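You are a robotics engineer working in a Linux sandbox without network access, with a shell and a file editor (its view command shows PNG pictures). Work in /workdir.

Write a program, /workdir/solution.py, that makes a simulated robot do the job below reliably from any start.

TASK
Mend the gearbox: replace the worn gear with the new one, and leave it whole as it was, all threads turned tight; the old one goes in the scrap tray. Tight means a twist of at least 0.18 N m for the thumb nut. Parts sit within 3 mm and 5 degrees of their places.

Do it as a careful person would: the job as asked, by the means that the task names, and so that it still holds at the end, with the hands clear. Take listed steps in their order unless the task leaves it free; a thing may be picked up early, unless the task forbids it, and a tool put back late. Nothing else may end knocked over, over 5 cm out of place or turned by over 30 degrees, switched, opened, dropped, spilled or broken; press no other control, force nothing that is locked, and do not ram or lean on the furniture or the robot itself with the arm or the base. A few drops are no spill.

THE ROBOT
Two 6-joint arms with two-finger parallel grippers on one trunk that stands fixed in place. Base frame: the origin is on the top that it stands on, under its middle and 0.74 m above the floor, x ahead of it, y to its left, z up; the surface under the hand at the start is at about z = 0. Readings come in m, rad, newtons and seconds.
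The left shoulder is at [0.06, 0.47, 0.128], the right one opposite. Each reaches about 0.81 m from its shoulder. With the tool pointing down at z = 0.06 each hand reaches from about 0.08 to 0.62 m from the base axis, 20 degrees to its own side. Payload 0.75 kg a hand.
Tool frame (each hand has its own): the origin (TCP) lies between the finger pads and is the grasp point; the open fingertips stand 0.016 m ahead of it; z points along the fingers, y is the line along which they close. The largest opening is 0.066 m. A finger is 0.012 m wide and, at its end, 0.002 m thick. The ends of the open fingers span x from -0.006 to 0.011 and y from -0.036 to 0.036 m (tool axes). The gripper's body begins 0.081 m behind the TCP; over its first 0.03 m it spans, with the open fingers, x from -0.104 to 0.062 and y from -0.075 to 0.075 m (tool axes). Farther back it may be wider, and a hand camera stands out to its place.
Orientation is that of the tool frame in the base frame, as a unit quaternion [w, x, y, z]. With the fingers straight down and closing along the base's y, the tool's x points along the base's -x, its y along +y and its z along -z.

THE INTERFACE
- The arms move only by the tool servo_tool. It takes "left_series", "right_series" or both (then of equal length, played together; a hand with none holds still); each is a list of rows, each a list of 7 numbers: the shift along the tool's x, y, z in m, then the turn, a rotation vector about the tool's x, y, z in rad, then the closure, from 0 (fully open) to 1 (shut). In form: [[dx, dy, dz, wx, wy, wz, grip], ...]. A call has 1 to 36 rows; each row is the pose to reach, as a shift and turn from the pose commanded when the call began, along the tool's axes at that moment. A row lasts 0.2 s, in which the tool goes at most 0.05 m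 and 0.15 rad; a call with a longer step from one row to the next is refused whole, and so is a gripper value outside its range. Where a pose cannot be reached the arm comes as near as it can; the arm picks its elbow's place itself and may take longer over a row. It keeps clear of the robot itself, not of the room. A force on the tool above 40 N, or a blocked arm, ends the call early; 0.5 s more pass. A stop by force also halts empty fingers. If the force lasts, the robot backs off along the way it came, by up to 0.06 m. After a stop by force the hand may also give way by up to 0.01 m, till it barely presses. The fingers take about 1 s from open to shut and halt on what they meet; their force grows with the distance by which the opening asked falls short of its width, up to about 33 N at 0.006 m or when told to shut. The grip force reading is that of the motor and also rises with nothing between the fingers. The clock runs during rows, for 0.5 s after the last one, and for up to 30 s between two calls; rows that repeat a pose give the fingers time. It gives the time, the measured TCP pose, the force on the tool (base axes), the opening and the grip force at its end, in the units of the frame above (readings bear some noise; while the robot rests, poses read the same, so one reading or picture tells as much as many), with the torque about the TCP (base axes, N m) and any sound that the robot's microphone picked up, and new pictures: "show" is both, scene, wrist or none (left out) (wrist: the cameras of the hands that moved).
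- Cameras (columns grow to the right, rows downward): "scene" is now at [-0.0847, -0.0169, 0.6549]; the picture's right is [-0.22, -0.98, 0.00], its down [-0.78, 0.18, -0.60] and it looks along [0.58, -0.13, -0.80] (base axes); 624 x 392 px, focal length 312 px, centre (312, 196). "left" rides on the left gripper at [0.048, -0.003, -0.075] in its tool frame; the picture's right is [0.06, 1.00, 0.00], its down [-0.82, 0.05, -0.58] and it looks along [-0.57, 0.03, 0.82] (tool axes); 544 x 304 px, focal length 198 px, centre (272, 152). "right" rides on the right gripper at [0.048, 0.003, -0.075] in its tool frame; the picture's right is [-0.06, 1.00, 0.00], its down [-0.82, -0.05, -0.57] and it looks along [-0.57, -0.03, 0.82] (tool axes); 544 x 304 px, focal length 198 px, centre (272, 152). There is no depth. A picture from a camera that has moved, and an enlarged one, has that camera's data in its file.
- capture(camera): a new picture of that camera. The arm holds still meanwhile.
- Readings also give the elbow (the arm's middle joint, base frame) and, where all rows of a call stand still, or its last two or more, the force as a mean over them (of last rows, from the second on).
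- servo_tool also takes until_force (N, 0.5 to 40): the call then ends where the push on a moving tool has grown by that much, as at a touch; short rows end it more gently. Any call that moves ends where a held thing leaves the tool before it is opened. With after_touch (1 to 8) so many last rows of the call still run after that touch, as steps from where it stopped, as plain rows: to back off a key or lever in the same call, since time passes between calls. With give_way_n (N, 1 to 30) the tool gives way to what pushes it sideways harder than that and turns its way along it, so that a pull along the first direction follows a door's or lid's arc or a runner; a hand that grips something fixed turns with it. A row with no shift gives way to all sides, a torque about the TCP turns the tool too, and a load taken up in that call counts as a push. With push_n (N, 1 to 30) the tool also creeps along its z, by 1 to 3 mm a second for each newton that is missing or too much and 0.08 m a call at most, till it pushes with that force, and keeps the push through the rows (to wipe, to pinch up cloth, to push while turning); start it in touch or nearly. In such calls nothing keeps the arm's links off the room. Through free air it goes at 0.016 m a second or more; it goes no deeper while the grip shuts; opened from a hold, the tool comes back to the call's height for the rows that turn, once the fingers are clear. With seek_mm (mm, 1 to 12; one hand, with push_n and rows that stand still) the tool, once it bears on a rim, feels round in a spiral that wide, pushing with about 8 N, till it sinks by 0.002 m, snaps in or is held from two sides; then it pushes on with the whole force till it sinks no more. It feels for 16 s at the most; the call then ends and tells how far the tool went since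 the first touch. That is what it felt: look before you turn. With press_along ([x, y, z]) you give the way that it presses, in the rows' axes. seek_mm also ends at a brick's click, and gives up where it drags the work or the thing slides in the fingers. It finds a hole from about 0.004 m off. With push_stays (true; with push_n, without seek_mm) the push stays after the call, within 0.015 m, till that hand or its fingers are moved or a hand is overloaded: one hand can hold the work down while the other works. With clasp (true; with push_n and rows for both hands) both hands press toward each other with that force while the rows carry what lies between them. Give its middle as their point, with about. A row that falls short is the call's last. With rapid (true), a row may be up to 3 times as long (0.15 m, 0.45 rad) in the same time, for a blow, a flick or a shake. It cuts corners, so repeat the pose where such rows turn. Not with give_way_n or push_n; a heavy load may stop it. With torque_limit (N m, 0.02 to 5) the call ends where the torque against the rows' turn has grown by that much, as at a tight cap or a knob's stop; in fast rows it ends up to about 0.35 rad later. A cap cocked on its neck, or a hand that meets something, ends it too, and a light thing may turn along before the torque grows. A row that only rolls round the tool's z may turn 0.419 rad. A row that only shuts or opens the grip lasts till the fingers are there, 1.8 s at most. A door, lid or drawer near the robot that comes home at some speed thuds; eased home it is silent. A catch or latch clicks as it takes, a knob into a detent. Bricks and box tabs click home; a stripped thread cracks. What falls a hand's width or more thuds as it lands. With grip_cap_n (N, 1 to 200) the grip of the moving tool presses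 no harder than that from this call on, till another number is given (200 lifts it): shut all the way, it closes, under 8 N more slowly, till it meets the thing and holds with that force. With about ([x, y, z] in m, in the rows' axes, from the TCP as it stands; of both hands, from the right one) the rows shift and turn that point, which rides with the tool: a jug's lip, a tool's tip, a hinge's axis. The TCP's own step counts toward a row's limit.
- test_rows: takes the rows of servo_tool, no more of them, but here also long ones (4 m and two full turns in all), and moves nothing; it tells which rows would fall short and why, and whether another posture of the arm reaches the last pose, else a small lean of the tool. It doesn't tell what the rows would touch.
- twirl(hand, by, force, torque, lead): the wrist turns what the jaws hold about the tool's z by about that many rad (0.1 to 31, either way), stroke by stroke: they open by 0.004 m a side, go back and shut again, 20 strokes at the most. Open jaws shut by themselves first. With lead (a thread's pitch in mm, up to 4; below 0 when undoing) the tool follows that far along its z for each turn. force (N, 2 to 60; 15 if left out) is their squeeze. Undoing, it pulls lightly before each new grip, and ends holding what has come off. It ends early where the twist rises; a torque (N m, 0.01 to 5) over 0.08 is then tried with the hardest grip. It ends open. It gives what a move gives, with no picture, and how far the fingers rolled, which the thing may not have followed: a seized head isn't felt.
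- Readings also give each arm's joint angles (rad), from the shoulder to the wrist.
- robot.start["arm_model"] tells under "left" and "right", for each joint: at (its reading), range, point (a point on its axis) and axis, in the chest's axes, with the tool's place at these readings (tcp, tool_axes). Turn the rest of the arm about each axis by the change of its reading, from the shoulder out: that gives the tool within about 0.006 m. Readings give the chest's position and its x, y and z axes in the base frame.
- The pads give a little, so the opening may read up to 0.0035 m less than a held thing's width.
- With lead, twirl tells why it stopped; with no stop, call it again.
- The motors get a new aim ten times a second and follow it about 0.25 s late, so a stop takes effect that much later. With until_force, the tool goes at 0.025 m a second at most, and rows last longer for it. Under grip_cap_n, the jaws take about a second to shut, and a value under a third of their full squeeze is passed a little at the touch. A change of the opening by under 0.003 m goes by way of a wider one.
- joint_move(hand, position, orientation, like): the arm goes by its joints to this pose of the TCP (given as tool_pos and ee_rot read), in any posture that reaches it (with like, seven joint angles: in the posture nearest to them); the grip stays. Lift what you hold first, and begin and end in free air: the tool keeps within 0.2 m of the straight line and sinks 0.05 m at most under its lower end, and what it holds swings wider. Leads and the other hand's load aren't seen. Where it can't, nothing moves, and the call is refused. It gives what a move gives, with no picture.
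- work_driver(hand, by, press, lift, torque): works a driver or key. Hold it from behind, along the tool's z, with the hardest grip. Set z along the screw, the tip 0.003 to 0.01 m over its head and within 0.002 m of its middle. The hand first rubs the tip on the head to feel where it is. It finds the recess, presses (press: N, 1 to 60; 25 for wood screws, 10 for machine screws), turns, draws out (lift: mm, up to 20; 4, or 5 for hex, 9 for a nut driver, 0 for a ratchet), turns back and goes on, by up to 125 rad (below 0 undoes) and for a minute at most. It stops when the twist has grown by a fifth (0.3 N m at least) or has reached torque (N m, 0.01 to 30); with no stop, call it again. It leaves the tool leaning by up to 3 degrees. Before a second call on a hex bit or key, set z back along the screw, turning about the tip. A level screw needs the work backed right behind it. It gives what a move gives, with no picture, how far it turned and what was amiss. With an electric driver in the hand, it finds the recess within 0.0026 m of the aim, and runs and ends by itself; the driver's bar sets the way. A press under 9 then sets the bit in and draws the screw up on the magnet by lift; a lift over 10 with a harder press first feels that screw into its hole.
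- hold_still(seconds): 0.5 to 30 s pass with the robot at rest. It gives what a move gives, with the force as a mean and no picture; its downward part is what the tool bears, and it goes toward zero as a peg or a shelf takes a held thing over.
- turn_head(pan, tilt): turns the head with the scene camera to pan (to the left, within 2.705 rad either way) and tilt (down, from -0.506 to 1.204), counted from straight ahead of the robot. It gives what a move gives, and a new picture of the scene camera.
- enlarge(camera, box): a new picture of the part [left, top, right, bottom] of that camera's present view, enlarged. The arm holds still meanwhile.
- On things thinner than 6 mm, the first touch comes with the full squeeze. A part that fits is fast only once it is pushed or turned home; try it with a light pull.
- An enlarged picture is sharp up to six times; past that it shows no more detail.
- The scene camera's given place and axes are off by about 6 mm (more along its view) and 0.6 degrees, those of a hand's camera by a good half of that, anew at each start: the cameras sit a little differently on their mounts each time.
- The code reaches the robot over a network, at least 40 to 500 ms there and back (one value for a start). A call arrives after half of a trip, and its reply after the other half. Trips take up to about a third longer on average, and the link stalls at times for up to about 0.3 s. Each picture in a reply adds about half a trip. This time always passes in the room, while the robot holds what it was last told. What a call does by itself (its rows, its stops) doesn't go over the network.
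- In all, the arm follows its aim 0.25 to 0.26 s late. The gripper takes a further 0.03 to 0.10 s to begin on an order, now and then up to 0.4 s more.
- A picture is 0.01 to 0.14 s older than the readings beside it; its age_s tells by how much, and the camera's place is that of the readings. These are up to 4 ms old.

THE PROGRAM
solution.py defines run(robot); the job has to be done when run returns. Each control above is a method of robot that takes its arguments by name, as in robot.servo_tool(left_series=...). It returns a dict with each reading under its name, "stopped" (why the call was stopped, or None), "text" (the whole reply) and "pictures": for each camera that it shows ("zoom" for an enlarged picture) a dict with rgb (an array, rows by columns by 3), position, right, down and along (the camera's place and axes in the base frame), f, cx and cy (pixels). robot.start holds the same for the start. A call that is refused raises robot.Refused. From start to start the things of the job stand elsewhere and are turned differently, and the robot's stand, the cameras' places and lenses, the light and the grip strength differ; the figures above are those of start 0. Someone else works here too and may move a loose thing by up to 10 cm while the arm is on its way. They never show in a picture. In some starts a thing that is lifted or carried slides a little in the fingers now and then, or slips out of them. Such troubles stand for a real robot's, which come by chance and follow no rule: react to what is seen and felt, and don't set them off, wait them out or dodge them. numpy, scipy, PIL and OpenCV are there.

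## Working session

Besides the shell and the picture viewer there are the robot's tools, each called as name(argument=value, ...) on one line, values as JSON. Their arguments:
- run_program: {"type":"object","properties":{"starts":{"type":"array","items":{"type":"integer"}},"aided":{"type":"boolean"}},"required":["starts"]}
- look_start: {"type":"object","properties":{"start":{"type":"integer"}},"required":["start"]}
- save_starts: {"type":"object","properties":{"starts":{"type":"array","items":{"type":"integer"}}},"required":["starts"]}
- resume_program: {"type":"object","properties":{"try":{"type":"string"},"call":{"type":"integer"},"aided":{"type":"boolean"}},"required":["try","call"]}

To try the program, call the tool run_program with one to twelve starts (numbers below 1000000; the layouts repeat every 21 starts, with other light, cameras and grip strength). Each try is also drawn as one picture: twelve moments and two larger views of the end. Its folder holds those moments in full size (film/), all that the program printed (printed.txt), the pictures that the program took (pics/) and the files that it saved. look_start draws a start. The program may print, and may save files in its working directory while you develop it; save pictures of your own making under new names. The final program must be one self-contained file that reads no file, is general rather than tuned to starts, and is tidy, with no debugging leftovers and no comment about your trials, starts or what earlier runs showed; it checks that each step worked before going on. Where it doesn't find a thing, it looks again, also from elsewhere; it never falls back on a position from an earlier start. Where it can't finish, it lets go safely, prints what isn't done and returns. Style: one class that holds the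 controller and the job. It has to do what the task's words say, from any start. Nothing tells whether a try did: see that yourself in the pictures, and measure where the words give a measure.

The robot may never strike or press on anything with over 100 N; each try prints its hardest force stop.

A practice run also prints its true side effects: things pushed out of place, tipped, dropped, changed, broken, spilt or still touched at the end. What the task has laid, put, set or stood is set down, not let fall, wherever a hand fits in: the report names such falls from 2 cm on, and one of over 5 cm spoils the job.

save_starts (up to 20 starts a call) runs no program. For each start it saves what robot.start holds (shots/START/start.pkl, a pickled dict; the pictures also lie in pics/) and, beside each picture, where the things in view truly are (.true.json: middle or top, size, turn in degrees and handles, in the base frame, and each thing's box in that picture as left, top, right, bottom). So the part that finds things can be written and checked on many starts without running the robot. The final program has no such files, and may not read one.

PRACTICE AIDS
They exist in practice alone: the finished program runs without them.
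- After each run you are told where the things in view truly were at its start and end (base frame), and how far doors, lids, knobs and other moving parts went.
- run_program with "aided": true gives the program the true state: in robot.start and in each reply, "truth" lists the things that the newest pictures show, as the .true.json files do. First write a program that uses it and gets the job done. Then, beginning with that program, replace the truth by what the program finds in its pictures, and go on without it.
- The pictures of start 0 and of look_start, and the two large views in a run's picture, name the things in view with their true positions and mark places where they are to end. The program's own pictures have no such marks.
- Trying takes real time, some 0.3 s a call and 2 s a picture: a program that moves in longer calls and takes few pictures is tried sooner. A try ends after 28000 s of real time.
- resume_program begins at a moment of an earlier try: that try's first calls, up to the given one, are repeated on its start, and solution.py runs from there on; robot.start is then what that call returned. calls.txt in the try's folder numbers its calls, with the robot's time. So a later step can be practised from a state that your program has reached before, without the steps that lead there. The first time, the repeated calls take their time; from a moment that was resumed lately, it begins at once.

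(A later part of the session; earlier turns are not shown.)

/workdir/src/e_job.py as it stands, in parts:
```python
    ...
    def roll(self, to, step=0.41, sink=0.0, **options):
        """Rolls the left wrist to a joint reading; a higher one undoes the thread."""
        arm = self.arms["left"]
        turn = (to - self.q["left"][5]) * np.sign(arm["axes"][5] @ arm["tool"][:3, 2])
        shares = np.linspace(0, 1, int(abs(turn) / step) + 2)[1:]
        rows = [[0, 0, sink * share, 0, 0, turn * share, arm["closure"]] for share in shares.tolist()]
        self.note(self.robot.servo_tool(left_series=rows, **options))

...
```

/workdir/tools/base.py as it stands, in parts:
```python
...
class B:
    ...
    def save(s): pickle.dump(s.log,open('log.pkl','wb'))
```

run_program(starts=[2024,2009,2010,2012,2013,2014,2020,2023,2011,2015])

```text
start 2024: the program ran to its end; ended at 777 s after 466 calls; force stops 0; side effects: none; picture: runs/047_start2024/film.png
truly, at the start (base frame, m): gear middle [0.14, 0.229, 0.013], turned 21.0 degrees; gear cover middle [0.318, 0.049, 0.035], turned 135.0 degrees; thumb nut middle [0.318, 0.049, 0.066], turned 135.0 degrees; scrap tray top [0.489, -0.131, 0.004], turned 157.0 degrees; paper cup middle [0.209, -0.039, 0.056], turned 120.0 degrees; drive housing middle [0.348, 0.02, 0.036], turned 135.0 degrees; leaflet middle [0.123, -0.272, 0.133], turned 142.0 degrees; scrap tray middle [0.489, -0.131, 0.014], turned 157.0 degrees
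truly, at the end (base frame, m): brass pinion middle [0.342, 0.026, 0.039], turned 135.0 degrees; gear middle [0.294, 0.074, 0.031], turned 55.0 degrees; blue double gear middle [0.318, 0.05, 0.036], turned 134.0 degrees; gear cover middle [0.318, 0.05, 0.035], turned 135.0 degrees; thumb nut middle [0.318, 0.05, 0.066], turned 67.0 degrees; worn gear middle [0.492, -0.136, 0.017], turned 48.0 degrees; scrap tray top [0.49, -0.13, 0.004], turned 157.0 degrees; leaflet middle [0.123, -0.272, 0.133], turned 142.0 degrees; scrap tray middle [0.49, -0.13, 0.014], turned 157.0 degrees
Trying again, as the housing is not where it was.
Trying again, as the cover has left the fingers.
The gearbox is mended and tight, and the worn gear lies in the scrap tray.

start 2009: the program ran to its end; ended at 658 s after 405 calls; force stops 0; side effects: none; picture: runs/047_start2009/film.png
truly, at the start (base frame, m): gear middle [0.126, 0.098, 0.013], turned -102.0 degrees; gear cover middle [0.354, 0.085, 0.035], turned 135.0 degrees; thumb nut middle [0.354, 0.085, 0.066], turned 135.0 degrees; scrap tray top [0.573, -0.088, 0.004], turned 161.0 degrees; paper cup middle [0.244, -0.004, 0.056], turned 120.0 degrees; drive housing middle [0.383, 0.055, 0.036], turned 135.0 degrees; leaflet middle [0.168, -0.259, 0.133], turned 154.0 degrees; scrap tray middle [0.573, -0.088, 0.014], turned 161.0 degrees
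truly, at the end (base frame, m): brass pinion middle [0.378, 0.061, 0.039], turned 135.0 degrees; gear middle [0.329, 0.109, 0.031], turned 19.0 degrees; blue double gear middle [0.353, 0.085, 0.036], turned 135.0 degrees; gear cover middle [0.354, 0.085, 0.035], turned 135.0 degrees; thumb nut middle [0.354, 0.085, 0.066], turned 58.0 degrees; worn gear middle [0.579, -0.082, 0.017], turned 22.0 degrees; scrap tray top [0.575, -0.087, 0.004], turned 161.0 degrees; leaflet middle [0.168, -0.259, 0.133], turned 154.0 degrees; drive housing middle [0.383, 0.055, 0.036], turned 135.0 degrees
Trying again, as the worn gear has left the fingers.
Trying again, as the new gear is not where it was.
The gearbox is mended and tight, and the worn gear lies in the scrap tray.

start 2010: the program ran to its end; ended at 545 s after 382 calls; force stops 0; side effects: none; picture: runs/047_start2010/film.png
truly, at the start (base frame, m): gear middle [0.245, 0.156, 0.019], turned -71.0 degrees; gear cover middle [0.354, 0.085, 0.035], turned 135.0 degrees; thumb nut middle [0.354, 0.085, 0.066], turned 135.0 degrees; scrap tray top [0.523, -0.142, 0.004], turned 119.0 degrees; paper cup middle [0.244, -0.004, 0.056], turned 120.0 degrees; drive housing middle [0.383, 0.056, 0.036], turned 135.0 degrees; leaflet middle [0.17, -0.239, 0.133], turned 136.0 degrees; scrap tray middle [0.523, -0.142, 0.014], turned 119.0 degrees
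truly, at the end (base frame, m): gear middle [0.33, 0.109, 0.031], turned -94.0 degrees; gear cover middle [0.354, 0.084, 0.035], turned 135.0 degrees; thumb nut middle [0.354, 0.085, 0.066], turned 59.0 degrees; worn gear middle [0.523, -0.132, 0.017], turned 49.0 degrees; scrap tray top [0.523, -0.142, 0.004], turned 119.0 degrees; leaflet middle [0.17, -0.239, 0.133], turned 136.0 degrees; drive housing middle [0.383, 0.055, 0.036], turned 135.0 degrees
The gearbox is mended and tight, and the worn gear lies in the scrap tray.

start 2012: the program ran to its end; ended at 544 s after 379 calls; force stops 0; side effects: none; picture: runs/047_start2012/film.png
truly, at the start (base frame, m): gear middle [0.267, 0.212, 0.02], turned -47.0 degrees; gear cover middle [0.389, 0.049, 0.035], turned 135.0 degrees; thumb nut middle [0.389, 0.049, 0.066], turned 135.0 degrees; scrap tray top [0.549, -0.146, 0.004], turned 120.0 degrees; paper cup middle [0.279, -0.039, 0.056], turned 120.0 degrees; leaflet middle [0.184, -0.22, 0.133], turned 136.0 degrees; drive housing middle [0.418, 0.02, 0.036], turned 135.0 degrees; scrap tray middle [0.549, -0.146, 0.014], turned 120.0 degrees
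truly, at the end (base frame, m): brass pinion middle [0.413, 0.026, 0.039], turned 135.0 degrees; gear cover middle [0.389, 0.05, 0.035], turned 136.0 degrees; thumb nut middle [0.389, 0.05, 0.066], turned 60.0 degrees; worn gear middle [0.55, -0.142, 0.017], turned 57.0 degrees; scrap tray top [0.55, -0.145, 0.004], turned 120.0 degrees; leaflet middle [0.184, -0.22, 0.133], turned 136.0 degrees
The gearbox is mended and tight, and the worn gear lies in the scrap tray.

start 2013: the program ran to its end; ended at 579 s after 400 calls; force stops 0; side effects: none; picture: runs/047_start2013/film.png
truly, at the start (base frame, m): gear middle [0.45, 0.109, 0.013], turned 11.0 degrees; gear cover middle [0.354, 0.085, 0.035], turned 135.0 degrees; thumb nut middle [0.354, 0.085, 0.066], turned 135.0 degrees; scrap tray top [0.498, -0.127, 0.004], turned 167.0 degrees; paper cup middle [0.244, -0.004, 0.056], turned 120.0 degrees; leaflet middle [0.19, -0.261, 0.133], turned 148.0 degrees; drive housing middle [0.383, 0.055, 0.036], turned 135.0 degrees; scrap tray middle [0.498, -0.127, 0.014], turned 167.0 degrees
truly, at the end (base frame, m): brass pinion middle [0.378, 0.062, 0.039], turned 134.0 degrees; gear cover middle [0.354, 0.086, 0.035], turned 135.0 degrees; thumb nut middle [0.354, 0.086, 0.066], turned 58.0 degrees; worn gear middle [0.497, -0.124, 0.017], turned 51.0 degrees; scrap tray top [0.498, -0.127, 0.004], turned 167.0 degrees; leaflet middle [0.19, -0.261, 0.133], turned 148.0 degrees; drive housing middle [0.383, 0.056, 0.036], turned 134.0 degrees
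The gearbox is mended and tight, and the worn gear lies in the scrap tray.

start 2014: the program ran to its end; ended at 555 s after 370 calls; force stops 0; side effects: none; picture: runs/047_start2014/film.png
truly, at the start (base frame, m): gear middle [0.175, 0.121, 0.013], turned 15.0 degrees; gear cover middle [0.354, 0.085, 0.035], turned 135.0 degrees; thumb nut middle [0.354, 0.085, 0.066], turned 135.0 degrees; scrap tray top [0.584, -0.018, 0.004], turned 132.0 degrees; paper cup middle [0.244, -0.004, 0.056], turned 120.0 degrees; drive housing middle [0.383, 0.056, 0.036], turned 135.0 degrees; leaflet middle [0.172, -0.26, 0.133], turned 128.0 degrees; scrap tray middle [0.584, -0.018, 0.014], turned 132.0 degrees
truly, at the end (base frame, m): gear cover middle [0.354, 0.085, 0.035], turned 135.0 degrees; thumb nut middle [0.353, 0.085, 0.066], turned 52.0 degrees; worn gear middle [0.59, -0.028, 0.017], turned 140.0 degrees; scrap tray top [0.585, -0.018, 0.004], turned 132.0 degrees; leaflet middle [0.172, -0.26, 0.133], turned 128.0 degrees; drive housing middle [0.383, 0.056, 0.036], turned 135.0 degrees
The gearbox is mended and tight, and the worn gear lies in the scrap tray.

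start 2020: the simulator could not run this start; take another

start 2023: the program ran to its end; ended at 613 s after 431 calls; force stops 0; side effects: none; picture: runs/047_start2023/film.png
truly, at the start (base frame, m): gear middle [0.203, 0.096, 0.013], turned 57.0 degrees; gear cover middle [0.389, -0.021, 0.035], turned 135.0 degrees; thumb nut middle [0.389, -0.021, 0.066], turned 135.0 degrees; scrap tray top [0.452, -0.248, 0.004], turned 147.0 degrees; paper cup middle [0.279, -0.11, 0.056], turned 120.0 degrees; scrap tray middle [0.452, -0.248, 0.014], turned 147.0 degrees; leaflet middle [0.162, -0.226, 0.133], turned 135.0 degrees; drive housing middle [0.418, -0.051, 0.036], turned 135.0 degrees
truly, at the end (base frame, m): gear cover middle [0.386, -0.019, 0.035], turned 135.0 degrees; thumb nut middle [0.386, -0.019, 0.066], turned 62.0 degrees; worn gear middle [0.453, -0.24, 0.017], turned 57.0 degrees; scrap tray top [0.453, -0.247, 0.004], turned 147.0 degrees; scrap tray middle [0.453, -0.247, 0.014], turned 147.0 degrees; leaflet middle [0.162, -0.226, 0.133], turned 135.0 degrees; paper cup middle [0.279, -0.11, 0.056], turned 120.0 degrees
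The gearbox is mended and tight, and the worn gear lies in the scrap tray.

start 2011: the simulator could not run this start; take another

start 2015: the simulator could not run this start; take another
```

```bash
cd /workdir && python3 - <<'EOF'
from PIL import Image
ns=(2024,2009,2010,2012,2013,2014,2023)
M=Image.new('RGB',(1440,900))
for k,n in enumerate(ns): M.paste(Image.open(f'/workdir/runs/047_start{n}/film.png').convert('RGB').crop((0,600,640,1000)).resize((480,300)),(k%3*480,k//3*300))
M.save('/tmp/ends_047.png')
EOF
for r in 045_start2017 045_start2000 045_start2004 047_start2024 047_start2009 045_start2001; do echo "== $r: $(ls runs/$r/pics | grep 'png' | grep -v zoom | tr '\n' ' ' | sed 's/.png//g')"; done
```

```text
== 045_start2017: 000_left 000_right 000_scene 009_scene 022_scene 139_scene 148_scene 151_left 166_scene 171_scene 174_left 188_scene 212_scene 231_scene 247_left 250_scene 344_scene 347_left 539_scene 560_right 
== 045_start2000: 000_left 000_right 000_scene 008_scene 108_scene 132_scene 151_scene 180_scene 275_scene 278_left 440_scene 463_right 
== 045_start2004: 000_left 000_right 000_scene 009_scene 022_scene 159_scene 185_left 191_scene 198_scene 201_left 222_scene 247_scene 261_left 265_scene 507_scene 528_right 
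== 047_start2024: 000_left 000_right 000_scene 009_scene 108_scene 132_scene 151_scene 166_left 170_scene 209_scene 219_scene 336_scene 339_left 484_scene 507_right 
== 047_start2009: 000_left 000_right 000_scene 009_scene 108_scene 136_scene 154_scene 170_left 176_scene 179_left 188_left 191_scene 204_scene 207_left 423_scene 442_right 
== 045_start2001: 000_left 000_right 000_scene 009_scene 022_scene 145_scene 171_scene 197_scene 214_scene 399_scene 613_scene 634_right 
```

View /tmp/ends_047.png

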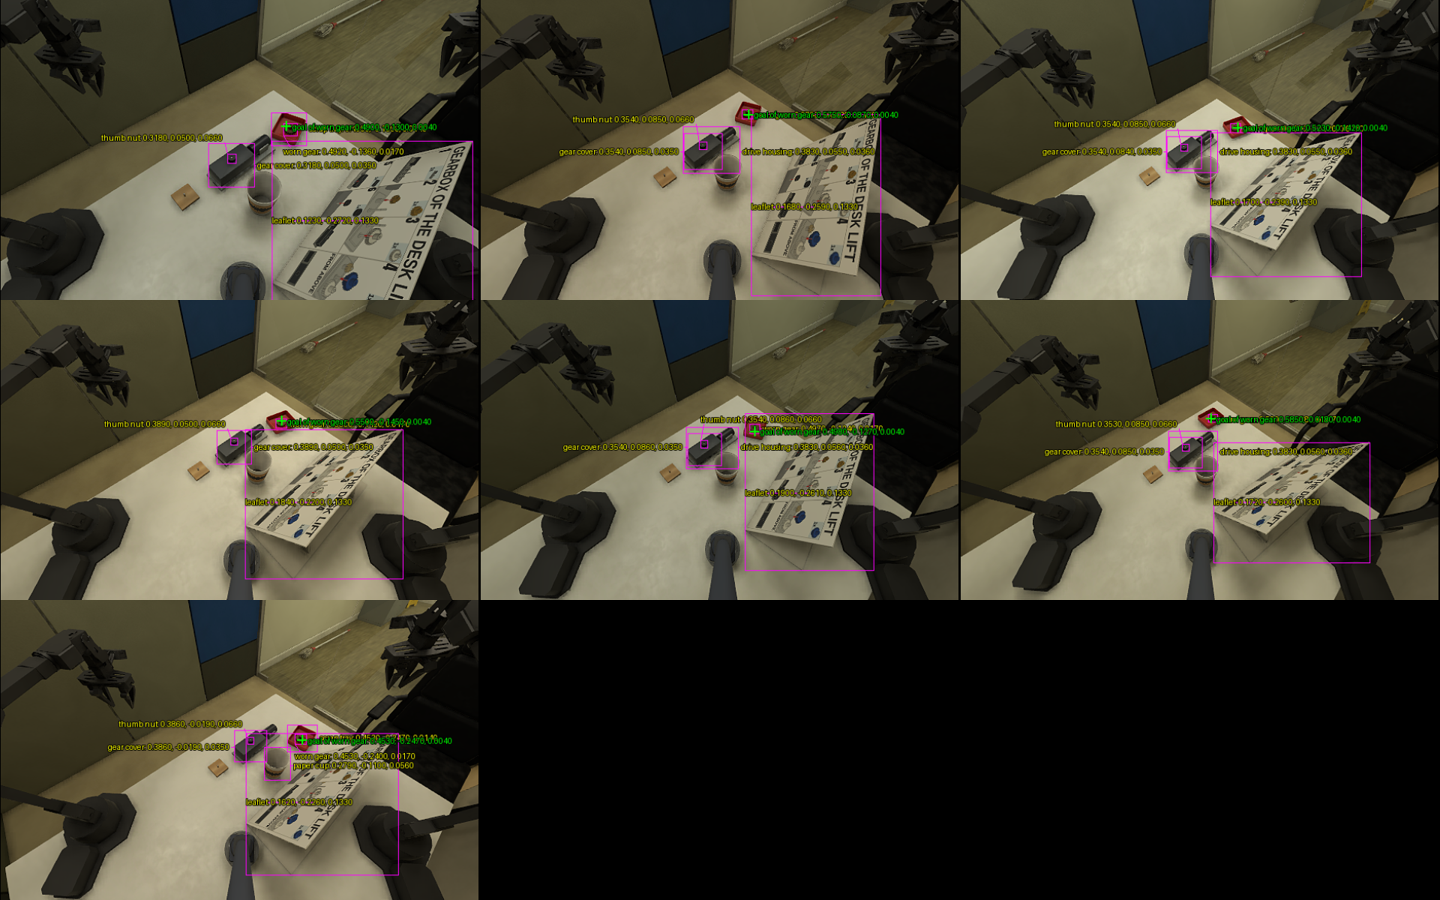

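run_program(starts=[130,172,193,100,104,125,65,86,3009,3004,3012,3010])

```text
start 130: the simulator could not run this start; take another

start 172: the simulator could not run this start; take another

start 193: the program ran to its end; ended at 900 s after 573 calls; force stops 0; side effects: none; picture: runs/048_start193/film.png
truly, at the start (base frame, m): gear middle [0.341, 0.113, 0.02], turned -165.0 degrees; gear cover middle [0.424, -0.057, 0.035], turned 135.0 degrees; thumb nut middle [0.424, -0.057, 0.066], turned 135.0 degrees; scrap tray top [0.593, -0.263, 0.004], turned 159.0 degrees; paper cup middle [0.315, -0.145, 0.056], turned 120.0 degrees; drive housing middle [0.454, -0.086, 0.036], turned 135.0 degrees; leaflet middle [0.256, -0.382, 0.133], turned 137.0 degrees; scrap tray middle [0.593, -0.263, 0.014], turned 159.0 degrees
truly, at the end (base frame, m): gear cover middle [0.424, -0.051, 0.035], turned 138.0 degrees; thumb nut middle [0.424, -0.05, 0.066], turned 72.0 degrees; worn gear middle [0.591, -0.258, 0.017], turned 38.0 degrees; scrap tray top [0.595, -0.262, 0.004], turned 159.0 degrees; leaflet middle [0.256, -0.382, 0.133], turned 137.0 degrees; paper cup middle [0.312, -0.152, 0.056], turned 120.0 degrees; scrap tray middle [0.595, -0.262, 0.014], turned 159.0 degrees
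Trying again, as the cover has left the fingers.
Trying again, as the worn gear has left the fingers.
Trying again, as the worn gear is not where it was.
The gearbox is mended and tight, and the worn gear lies in the scrap tray.

start 100: the program ran to its end; ended at 591 s after 402 calls; force stops 0; side effects: none; picture: runs/048_start100/film.png
truly, at the start (base frame, m): gear middle [0.392, 0.107, 0.013], turned -46.0 degrees; gear cover middle [0.354, 0.014, 0.035], turned 135.0 degrees; thumb nut middle [0.354, 0.014, 0.066], turned 135.0 degrees; scrap tray top [0.579, -0.145, 0.004], turned 162.0 degrees; paper cup middle [0.244, -0.074, 0.056], turned 120.0 degrees; drive housing middle [0.383, -0.015, 0.036], turned 135.0 degrees; leaflet middle [0.133, -0.264, 0.133], turned 140.0 degrees; scrap tray middle [0.579, -0.145, 0.014], turned 162.0 degrees
truly, at the end (base frame, m): brass pinion middle [0.377, -0.01, 0.039], turned 135.0 degrees; gear middle [0.329, 0.038, 0.031], turned -45.0 degrees; gear cover middle [0.353, 0.014, 0.035], turned 135.0 degrees; thumb nut middle [0.353, 0.014, 0.066], turned 72.0 degrees; worn gear middle [0.581, -0.146, 0.017], turned 48.0 degrees; scrap tray top [0.581, -0.144, 0.004], turned 162.0 degrees; leaflet middle [0.133, -0.264, 0.133], turned 140.0 degrees
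The gearbox is mended and tight, and the worn gear lies in the scrap tray.

start 104: the simulator could not run this start; take another

start 125: the simulator could not run this start; take another

start 65: the program ran to its end; ended at 494 s after 251 calls; force stops 0; side effects: none; picture: runs/048_start65/film.png
truly, at the start (base frame, m): gear middle [0.242, 0.105, 0.021], turned -134.0 degrees; gear cover middle [0.389, -0.021, 0.035], turned 135.0 degrees; thumb nut middle [0.389, -0.021, 0.066], turned 135.0 degrees; scrap tray top [0.507, -0.256, 0.004], turned 106.0 degrees; leaflet middle [0.261, -0.163, 0.166], turned 88.0 degrees; paper cup middle [0.408, -0.193, 0.037], turned -176.0 degrees; drive housing middle [0.419, -0.05, 0.036], turned 135.0 degrees; scrap tray middle [0.507, -0.256, 0.014], turned 106.0 degrees
truly, at the end (base frame, m): brass pinion middle [0.406, -0.019, 0.039], turned 127.0 degrees; gear middle [0.242, 0.105, 0.021], turned -134.0 degrees; blue double gear middle [0.161, 0.202, 0.018], turned 110.0 degrees; gear cover middle [0.328, 0.188, 0.023], turned 133.0 degrees; thumb nut middle [0.23, 0.19, 0.008], turned 75.0 degrees; worn gear middle [0.036, 0.107, 0.013], turned 87.0 degrees; scrap tray top [0.507, -0.256, 0.004], turned 106.0 degrees; paper cup middle [0.408, -0.193, 0.037], turned -176.0 degrees; scrap tray middle [0.507, -0.256, 0.014], turned 106.0 degrees; leaflet middle [0.203, -0.144, 0.138], turned 87.0 degrees
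Trying again, as the leaflet's stand was propped up.
Trying again, as the leaflet's stand was propped up.
Trying again, as the left arm has no free way.
Trying again, as the left arm has no free way.
Trying again, as the left arm has no free way.
Trying again, as the left arm has no free way.
Trying again, as the left arm has no free way.
Trying again, as the left arm has no free way.
Trying again, as the left arm has no free way.
Trying again, as the left arm has no free way.
Stopped, as the left arm has no free way. Not done: putting in the new gear, putting in the double gear, putting in the cover, putting in the thumb nut, tightening the thumb nut, putting the gearbox back, scrapping the worn gear.

start 86: the program ran to its end; ended at 963 s after 569 calls; force stops 0; side effects: none; picture: runs/048_start86/film.png
truly, at the start (base frame, m): gear middle [0.242, 0.105, 0.021], turned -134.0 degrees; gear cover middle [0.389, -0.021, 0.035], turned 135.0 degrees; thumb nut middle [0.389, -0.021, 0.066], turned 135.0 degrees; scrap tray top [0.507, -0.256, 0.004], turned 106.0 degrees; leaflet middle [0.261, -0.163, 0.166], turned 88.0 degrees; paper cup middle [0.408, -0.193, 0.037], turned -176.0 degrees; scrap tray middle [0.507, -0.256, 0.014], turned 106.0 degrees; drive housing middle [0.419, -0.05, 0.036], turned 135.0 degrees
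truly, at the end (base frame, m): brass pinion middle [0.411, -0.041, 0.039], turned 135.0 degrees; gear middle [0.362, 0.007, 0.031], turned 119.0 degrees; blue double gear middle [0.386, -0.017, 0.036], turned 136.0 degrees; gear cover middle [0.386, -0.017, 0.035], turned 135.0 degrees; thumb nut middle [0.387, -0.017, 0.066], turned 54.0 degrees; worn gear middle [0.515, -0.252, 0.017], turned 17.0 degrees; scrap tray top [0.507, -0.256, 0.004], turned 106.0 degrees; paper cup middle [0.408, -0.193, 0.037], turned -176.0 degrees; scrap tray middle [0.507, -0.256, 0.014], turned 106.0 degrees; leaflet middle [0.197, -0.136, 0.138], turned 91.0 degrees
Trying again, as the leaflet's stand was propped up.
Trying again, as the leaflet's stand was propped up.
Trying again, as the cover has left the fingers.
Trying again, as the new gear has to be gripped anew.
Trying again, as the new gear has left the fingers.
Trying again, as the cover has left the fingers.
The gearbox is mended and tight, and the worn gear lies in the scrap tray.

start 3009: the program ran to its end; ended at 685 s after 487 calls; force stops 0; side effects: none; picture: runs/048_start3009/film.png
truly, at the start (base frame, m): gear middle [0.338, 0.106, 0.021], turned -65.0 degrees; gear cover middle [0.389, -0.021, 0.035], turned 135.0 degrees; thumb nut middle [0.389, -0.021, 0.066], turned 135.0 degrees; scrap tray top [0.522, -0.251, 0.004], turned 173.0 degrees; paper cup middle [0.279, -0.11, 0.056], turned 120.0 degrees; leaflet middle [0.219, -0.305, 0.133], turned 138.0 degrees; drive housing middle [0.418, -0.051, 0.036], turned 135.0 degrees; scrap tray middle [0.522, -0.251, 0.014], turned 173.0 degrees
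truly, at the end (base frame, m): gear middle [0.371, 0.006, 0.031], turned -107.0 degrees; gear cover middle [0.396, -0.017, 0.035], turned 138.0 degrees; thumb nut middle [0.396, -0.017, 0.066], turned 59.0 degrees; worn gear middle [0.526, -0.246, 0.017], turned 48.0 degrees; scrap tray top [0.523, -0.251, 0.004], turned 173.0 degrees; leaflet middle [0.219, -0.305, 0.133], turned 138.0 degrees; scrap tray middle [0.523, -0.251, 0.014], turned 173.0 degrees; paper cup middle [0.279, -0.122, 0.056], turned 112.0 degrees
Trying again, as the double gear does not sit in its place.
The gearbox is mended and tight, and the worn gear lies in the scrap tray.

start 3004: the simulator could not run this start; take another

start 3012: the program ran to its end; ended at 797 s after 473 calls; force stops 0; side effects: none; picture: runs/048_start3012/film.png
truly, at the start (base frame, m): gear middle [0.455, 0.046, 0.013], turned -18.0 degrees; gear cover middle [0.389, -0.021, 0.035], turned 135.0 degrees; thumb nut middle [0.389, -0.021, 0.066], turned 135.0 degrees; scrap tray top [0.529, -0.252, 0.004], turned 161.0 degrees; paper cup middle [0.279, -0.11, 0.056], turned 120.0 degrees; leaflet middle [0.147, -0.242, 0.133], turned 135.0 degrees; drive housing middle [0.418, -0.051, 0.036], turned 135.0 degrees; scrap tray middle [0.529, -0.252, 0.014], turned 161.0 degrees
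truly, at the end (base frame, m): brass pinion middle [0.41, -0.043, 0.039], turned 136.0 degrees; gear cover middle [0.385, -0.02, 0.035], turned 136.0 degrees; thumb nut middle [0.386, -0.02, 0.066], turned 58.0 degrees; worn gear middle [0.534, -0.253, 0.017], turned 47.0 degrees; scrap tray top [0.528, -0.252, 0.004], turned 161.0 degrees; leaflet middle [0.147, -0.242, 0.133], turned 135.0 degrees; scrap tray middle [0.528, -0.252, 0.014], turned 161.0 degrees; paper cup middle [0.279, -0.11, 0.056], turned 120.0 degrees
The gearbox is mended and tight, and the worn gear lies in the scrap tray.

start 3010: the simulator could not run this start; take another
```

```bash
cd /workdir; for r in 048_start65 048_start86 045_start2018; do echo "== $r: $(ls runs/$r/pics | grep 'png' | head -60| tr '\n' ' ' | sed 's/.png//g' | cut -c1-700)"; sed -n 1,60p runs/$r/calls.txt | tr '\n' ';' | sed 's/servo_tool/sv/g; s/enlarge/en/g; s/ s / /g' | cut -c1-900; echo; done; sed -n 1,56p runs/043_start44/log.txt | grep -v "truth \(drive\|thumb\|gear\|blue\|paper\)" | cut -c1-175
```

```text
== 048_start65: 000_left 000_right 000_scene 007_zoom 008_scene 009_zoom 010_zoom 011_zoom 013_zoom 014_zoom 016_zoom 018_zoom 019_zoom 021_zoom 022_zoom 023_zoom 024_zoom 026_zoom 027_scene 028_zoom 045_scene 046_zoom 047_zoom 049_zoom 050_zoom 052_zoom 054_zoom 055_zoom 056_zoom 057_zoom 059_zoom 060_zoom 061_zoom 062_zoom 064_scene 065_zoom 080_scene 081_zoom 082_zoom 083_zoom 084_zoom 085_zoom 087_zoom 088_zoom 089_scene 090_zoom 092_zoom 095_scene 098_zoom 100_zoom 102_zoom 104_zoom 106_zoom 120_zoom 123_zoom 125_zoom 131_zoom 142_zoom 167_zoom 194_zoom 
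1 0.8 sv;2 4.9 sv;3 6.0 sv;4 9.3 sv;5 10.1 sv;6 10.3 en;7 11.8 turn_head;8 12.1 en;9 16.5 en;10 21.7 en;11 26.3 en;12 31.5 en;13 50.8 en;14 54.7 en;15 56.3 en;16 57.4 en;17 58.2 en;18 60.9 en;19 63.7 en;20 66.5 en;21 70.5 turn_head;22 70.8 en;23 73.2 sv;24 78.3 sv;25 79.6 sv;26 80.8 sv;27 82.1 sv;28 83.4 sv;29 84.7 sv;30 86.2 sv;31 87.3 sv;32 90.2 sv;33 91.1 sv;34 98.3 sv;35 99.8 turn_head;36 100.1 en;37 105.1 en;38 110.6 en;39 115.9 en;40 134.6 en;41 138.4 en;42 140.0 en;43 141.1 en;44 141.9 en;45 142.8 en;46 145.7 en;47 149.2 en;48 152.1 en;49 156.2 turn_head;50 156.6 en;51 158.9 sv;52 162.2 sv;53 163.7 sv;54 164.8 sv;55 166.1 sv;56 167.4 sv;57 168.7 sv;58 169.9 sv;59 171.2 sv;60 172.5 sv;

== 048_start86: 000_left 000_right 000_scene 008_zoom 009_scene 010_zoom 011_zoom 013_zoom 015_zoom 016_zoom 018_zoom 020_zoom 021_zoom 023_zoom 024_scene 040_scene 041_zoom 042_zoom 044_zoom 045_zoom 047_zoom 049_zoom 050_zoom 051_zoom 053_zoom 054_zoom 055_scene 056_zoom 070_scene 071_zoom 072_zoom 073_zoom 074_zoom 076_zoom 077_zoom 078_zoom 079_scene 080_zoom 082_zoom 085_scene 088_zoom 090_zoom 094_zoom 095_zoom 099_zoom 110_zoom 113_zoom 116_zoom 122_zoom 132_zoom 155_zoom 184_zoom 188_zoom 190_zoom 194_zoom 199_scene 201_zoom 208_zoom 211_zoom 213_zoom 
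1 0.8 sv;2 5.3 sv;3 7.2 sv;4 10.2 sv;5 11.1 sv;6 11.2 en;7 12.8 turn_head;8 13.2 en;9 18.6 en;10 24.4 en;11 29.4 en;12 34.8 en;13 54.6 en;14 58.3 en;15 60.0 en;16 61.3 en;17 65.4 turn_head;18 67.3 sv;19 72.2 sv;20 73.5 sv;21 74.6 sv;22 75.9 sv;23 77.2 sv;24 78.6 sv;25 79.9 sv;26 81.3 sv;27 82.4 sv;28 85.7 sv;29 90.6 sv;30 92.1 turn_head;31 92.5 en;32 97.6 en;33 102.7 en;34 108.4 en;35 127.4 en;36 131.5 en;37 133.2 en;38 134.3 en;39 135.2 en;40 137.9 en;41 142.1 turn_head;42 142.5 en;43 144.9 sv;44 148.4 sv;45 150.1 sv;46 151.3 sv;47 152.6 sv;48 154.0 sv;49 155.3 sv;50 156.5 sv;51 157.8 sv;52 160.3 sv;53 163.6 sv;54 165.1 turn_head;55 165.5 en;56 168.5 en;57 172.5 en;58 174.1 en;59 175.2 en;60 176.0 en;

== 045_start2018: 000_left 000_right 000_scene 007_zoom 008_scene 009_zoom 010_zoom 012_zoom 014_zoom 016_zoom 018_zoom 020_zoom 021_zoom 023_zoom 024_zoom 025_zoom 027_zoom 028_scene 043_scene 044_zoom 045_zoom 047_zoom 048_zoom 050_zoom 051_zoom 052_zoom 053_zoom 054_zoom 056_zoom 057_zoom 058_scene 059_zoom 061_zoom 064_scene 065_zoom 066_zoom 067_zoom 068_zoom 070_scene 071_zoom 072_zoom 073_zoom 074_zoom 076_scene 077_zoom 078_zoom 079_zoom 080_zoom 084_left 085_zoom 086_zoom 090_left 091_zoom 092_zoom 093_zoom 094_zoom 098_left 099_zoom 100_zoom 101_zoom 
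1 0.8 sv;2 4.6 sv;3 6.0 sv;4 9.4 sv;5 10.2 sv;6 10.2 en;7 11.6 turn_head;8 11.9 en;9 17.5 en;10 23.2 en;11 28.6 en;12 33.7 en;13 55.7 en;14 59.9 en;15 61.5 en;16 62.6 en;17 65.5 en;18 68.2 en;19 71.2 en;20 75.2 turn_head;21 76.9 sv;22 81.7 sv;23 82.9 sv;24 84.1 sv;25 85.3 sv;26 86.5 sv;27 87.6 sv;28 88.6 sv;29 89.8 sv;30 92.4 sv;31 97.0 sv;32 98.4 turn_head;33 98.6 en;34 104.4 en;35 108.9 en;36 110.8 en;37 111.8 en;38 112.8 en;39 113.9 en;40 114.7 en;41 117.7 en;42 120.8 en;43 123.7 en;44 128.8 turn_head;45 129.0 en;46 135.3 sv;47 135.4 en;48 141.1 sv;49 142.4 turn_head;50 142.7 en;51 145.8 en;52 149.0 en;53 152.5 en;54 156.9 turn_head;55 157.2 en;56 160.9 en;57 163.6 en;58 166.4 en;59 171.5 turn_head;60 171.8 en;

#0 t0 STEP survey
#1 t1    route left 126 top 240 to [389.99 408.81 240.  ]
#3 t7    route right 126 top 340 to [ 390.   -408.99  340.  ]
#6 t12    fit  [ 2.15  3.53 -1.75] [-0.13  0.1   0.18] 0.73
#6 t12    fit  [ 2.15  3.53 -1.76] [-0.13  0.1   0.18] 0.74
#6 t12    fit  [ 2.15  3.53 -1.76] [-0.13  0.1   0.18] 0.73
#8 t12    identify scene leaflet [182.16 -39.28  -0.  ] [ 282.38 -157.61   -2.  ] 87 tilt 6 0.54
#9 t12    identify scene leaflet [ 165.53 -275.49   -0.  ] [ 283.93 -180.63   -1.37] 84 tilt 2 0.5
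#10 t12    identify scene leaflet [ 378.44 -170.69   -0.  ] [ 281.86 -180.82   -1.76] 83 tilt 2 0.52
#11 t12    identify scene leaflet [ 361.81 -406.89   -0.  ] [ 259.12 -446.37    2.62] 84 tilt 3 0.12
#12 t12    identify scene leaflet [182.16 -39.28  -0.  ] [ 272.62 -161.69   39.09] 87 tilt 8 0.81
#13 t12    identify scene gearbox [453.   -99.28  -0.  ] [388.52 -36.62  -0.89] 135 tilt 1 0.3
#14 t12    identify scene tray [ 512.94 -275.88   -0.  ] [ 507.68 -273.95   -2.71] 106 tilt 0 0.76
#15 t12    identify scene block [292.16  94.59  -0.  ] [287.67  91.6    3.68] 45 tilt 1 0.66
#16 t12    identify scene cup [ 449.39 -211.33   -0.  ] [ 429.5  -239.86    0.25] 0 tilt 0 0.19
#17 t12    identify scene new gear [225.2   90.65  -0.  ] [233.14  82.58   7.76] 1 tilt 18 0.24
#18 t12    identify scene new gear [ 467.43 -169.31   -0.  ] [ 457.26 -153.21    4.08] 0 tilt 15 0.21
#19 t12    identify scene new gear [177.93  -1.91  -0.  ] [187.13 -39.23   8.76] 1 tilt 15 0.09
#20 t12    identify scene new gear [  4.62 -72.81  -0.  ] [ -4.35 -51.56  -1.16] 11 tilt 0 0.22
#22 t12    identify scene cup [ 451.31 -203.8    -0.  ] [ 396.92 -248.04   -2.66] 0 tilt 1 0.27
#23 t84    route left 45 top 242 to [395.53  13.98 134.39]
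#28 t94    settle 4 [-0.49  0.06 -0.49] [-0.36 -0.15 -0.51]
#29 t96    dragged [-44.54  51.76 -25.03] [ 0.06 -0.5   0.47] aim [-42.89  50.65 -22.65] F [4.2, -3.1, 0.1] [0.04, 0.02, 0.02] 0.0048
#30 t97    dragged [-34.7   40.07 -19.32] [-0.04 -0.42  0.56] aim [-33.12  39.01 -17.3 ] F [3.3, -2.4, 0.1] [0.04, -0.01, 0.0] 0.0048
#31 t99    dragged [-25.69  28.89 -14.6 ] [ 0.   -0.57  0.59] aim [-24.34  28.78 -12.63] F [3.0, -2.7, -0.6] [0.03, 0.01, 0.0] 0.0042
#32 t100    dragged [-16.92  18.61 -10.13] [-0.14 -0.36  0.55] aim [-15.93  19.27  -8.31] F [3.5, -2.9, -0.6] [0.02, 0.02, -0.08] 0.0042
#33 t102    dragged [-9.18 10.35 -6.55] [ 0.03 -0.78  0.38] aim [-7.68  9.84 -4.03] F [2.1, -2.8, -0.5] [0.0, 0.01, -0.01] 0.0046
#34 t103    dragged [ 0.18 -2.27 -1.18] [-0.05 -0.66  0.62] aim [ 1.24 -1.09  1.03] F [1.7, -1.6, -0.5] [0.04, -0.03, -0.04] 0.0045
      truth leaflet [0.232, -0.151, 0.138] 95.0 1
#35 t106    route left 48 top 240 to [389.99 408.81 240.  ]
#36 t111 TROUBLE RuntimeError("the leaflet's stand was propped up")
      truth leaflet [0.232, -0.151, 0.138] 95.0 1
#36 t111 RECOVER
#36 t111 STEP survey
#38 t111    identify scene leaflet [127.28 -47.58  -0.  ] [ 225.92 -162.59    2.52] 94 tilt 2 0.78
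#39 t111    identify scene gearbox [402.31 -50.46  -0.  ] [393.03 -36.5   -4.74] 134 tilt 1 0.76
#40 t111    identify scene tray [ 512.94 -275.88   -0.  ] [ 504.23 -273.75    1.29] 106 tilt 1 0.75
#41 t111    identify scene block [294.13  94.59  -0.  ] [286.9   91.51   4.83] 44 tilt 1 0.75
#42 t111    identify scene cup [ 398.03 -221.21   -0.  ] [ 402.87 -240.69    2.72] 0 tilt 1 0.23
#43 t111    identify scene new gear [223.23  92.62  -0.  ] [243.31  90.78  15.64] 2 tilt 23 0.79
#45 t111    identify scene cup [ 403.9  -215.65   -0.  ] [ 383.3  -234.99    0.38] 0 tilt 0 0.18
#45 t111    route left 25 top 244 to [365.16  -7.8  105.  ]
#47 t140    fit housing [14.46 -5.92  1.95] [2.41 0.36 2.06] 0.84
      truth leaflet [0.232, -0.151, 0.138] 95.0 1
#47 t140 STEP unscrew
#47 t140    route left 20 top 240 to [390.   408.81 240.  ]
```

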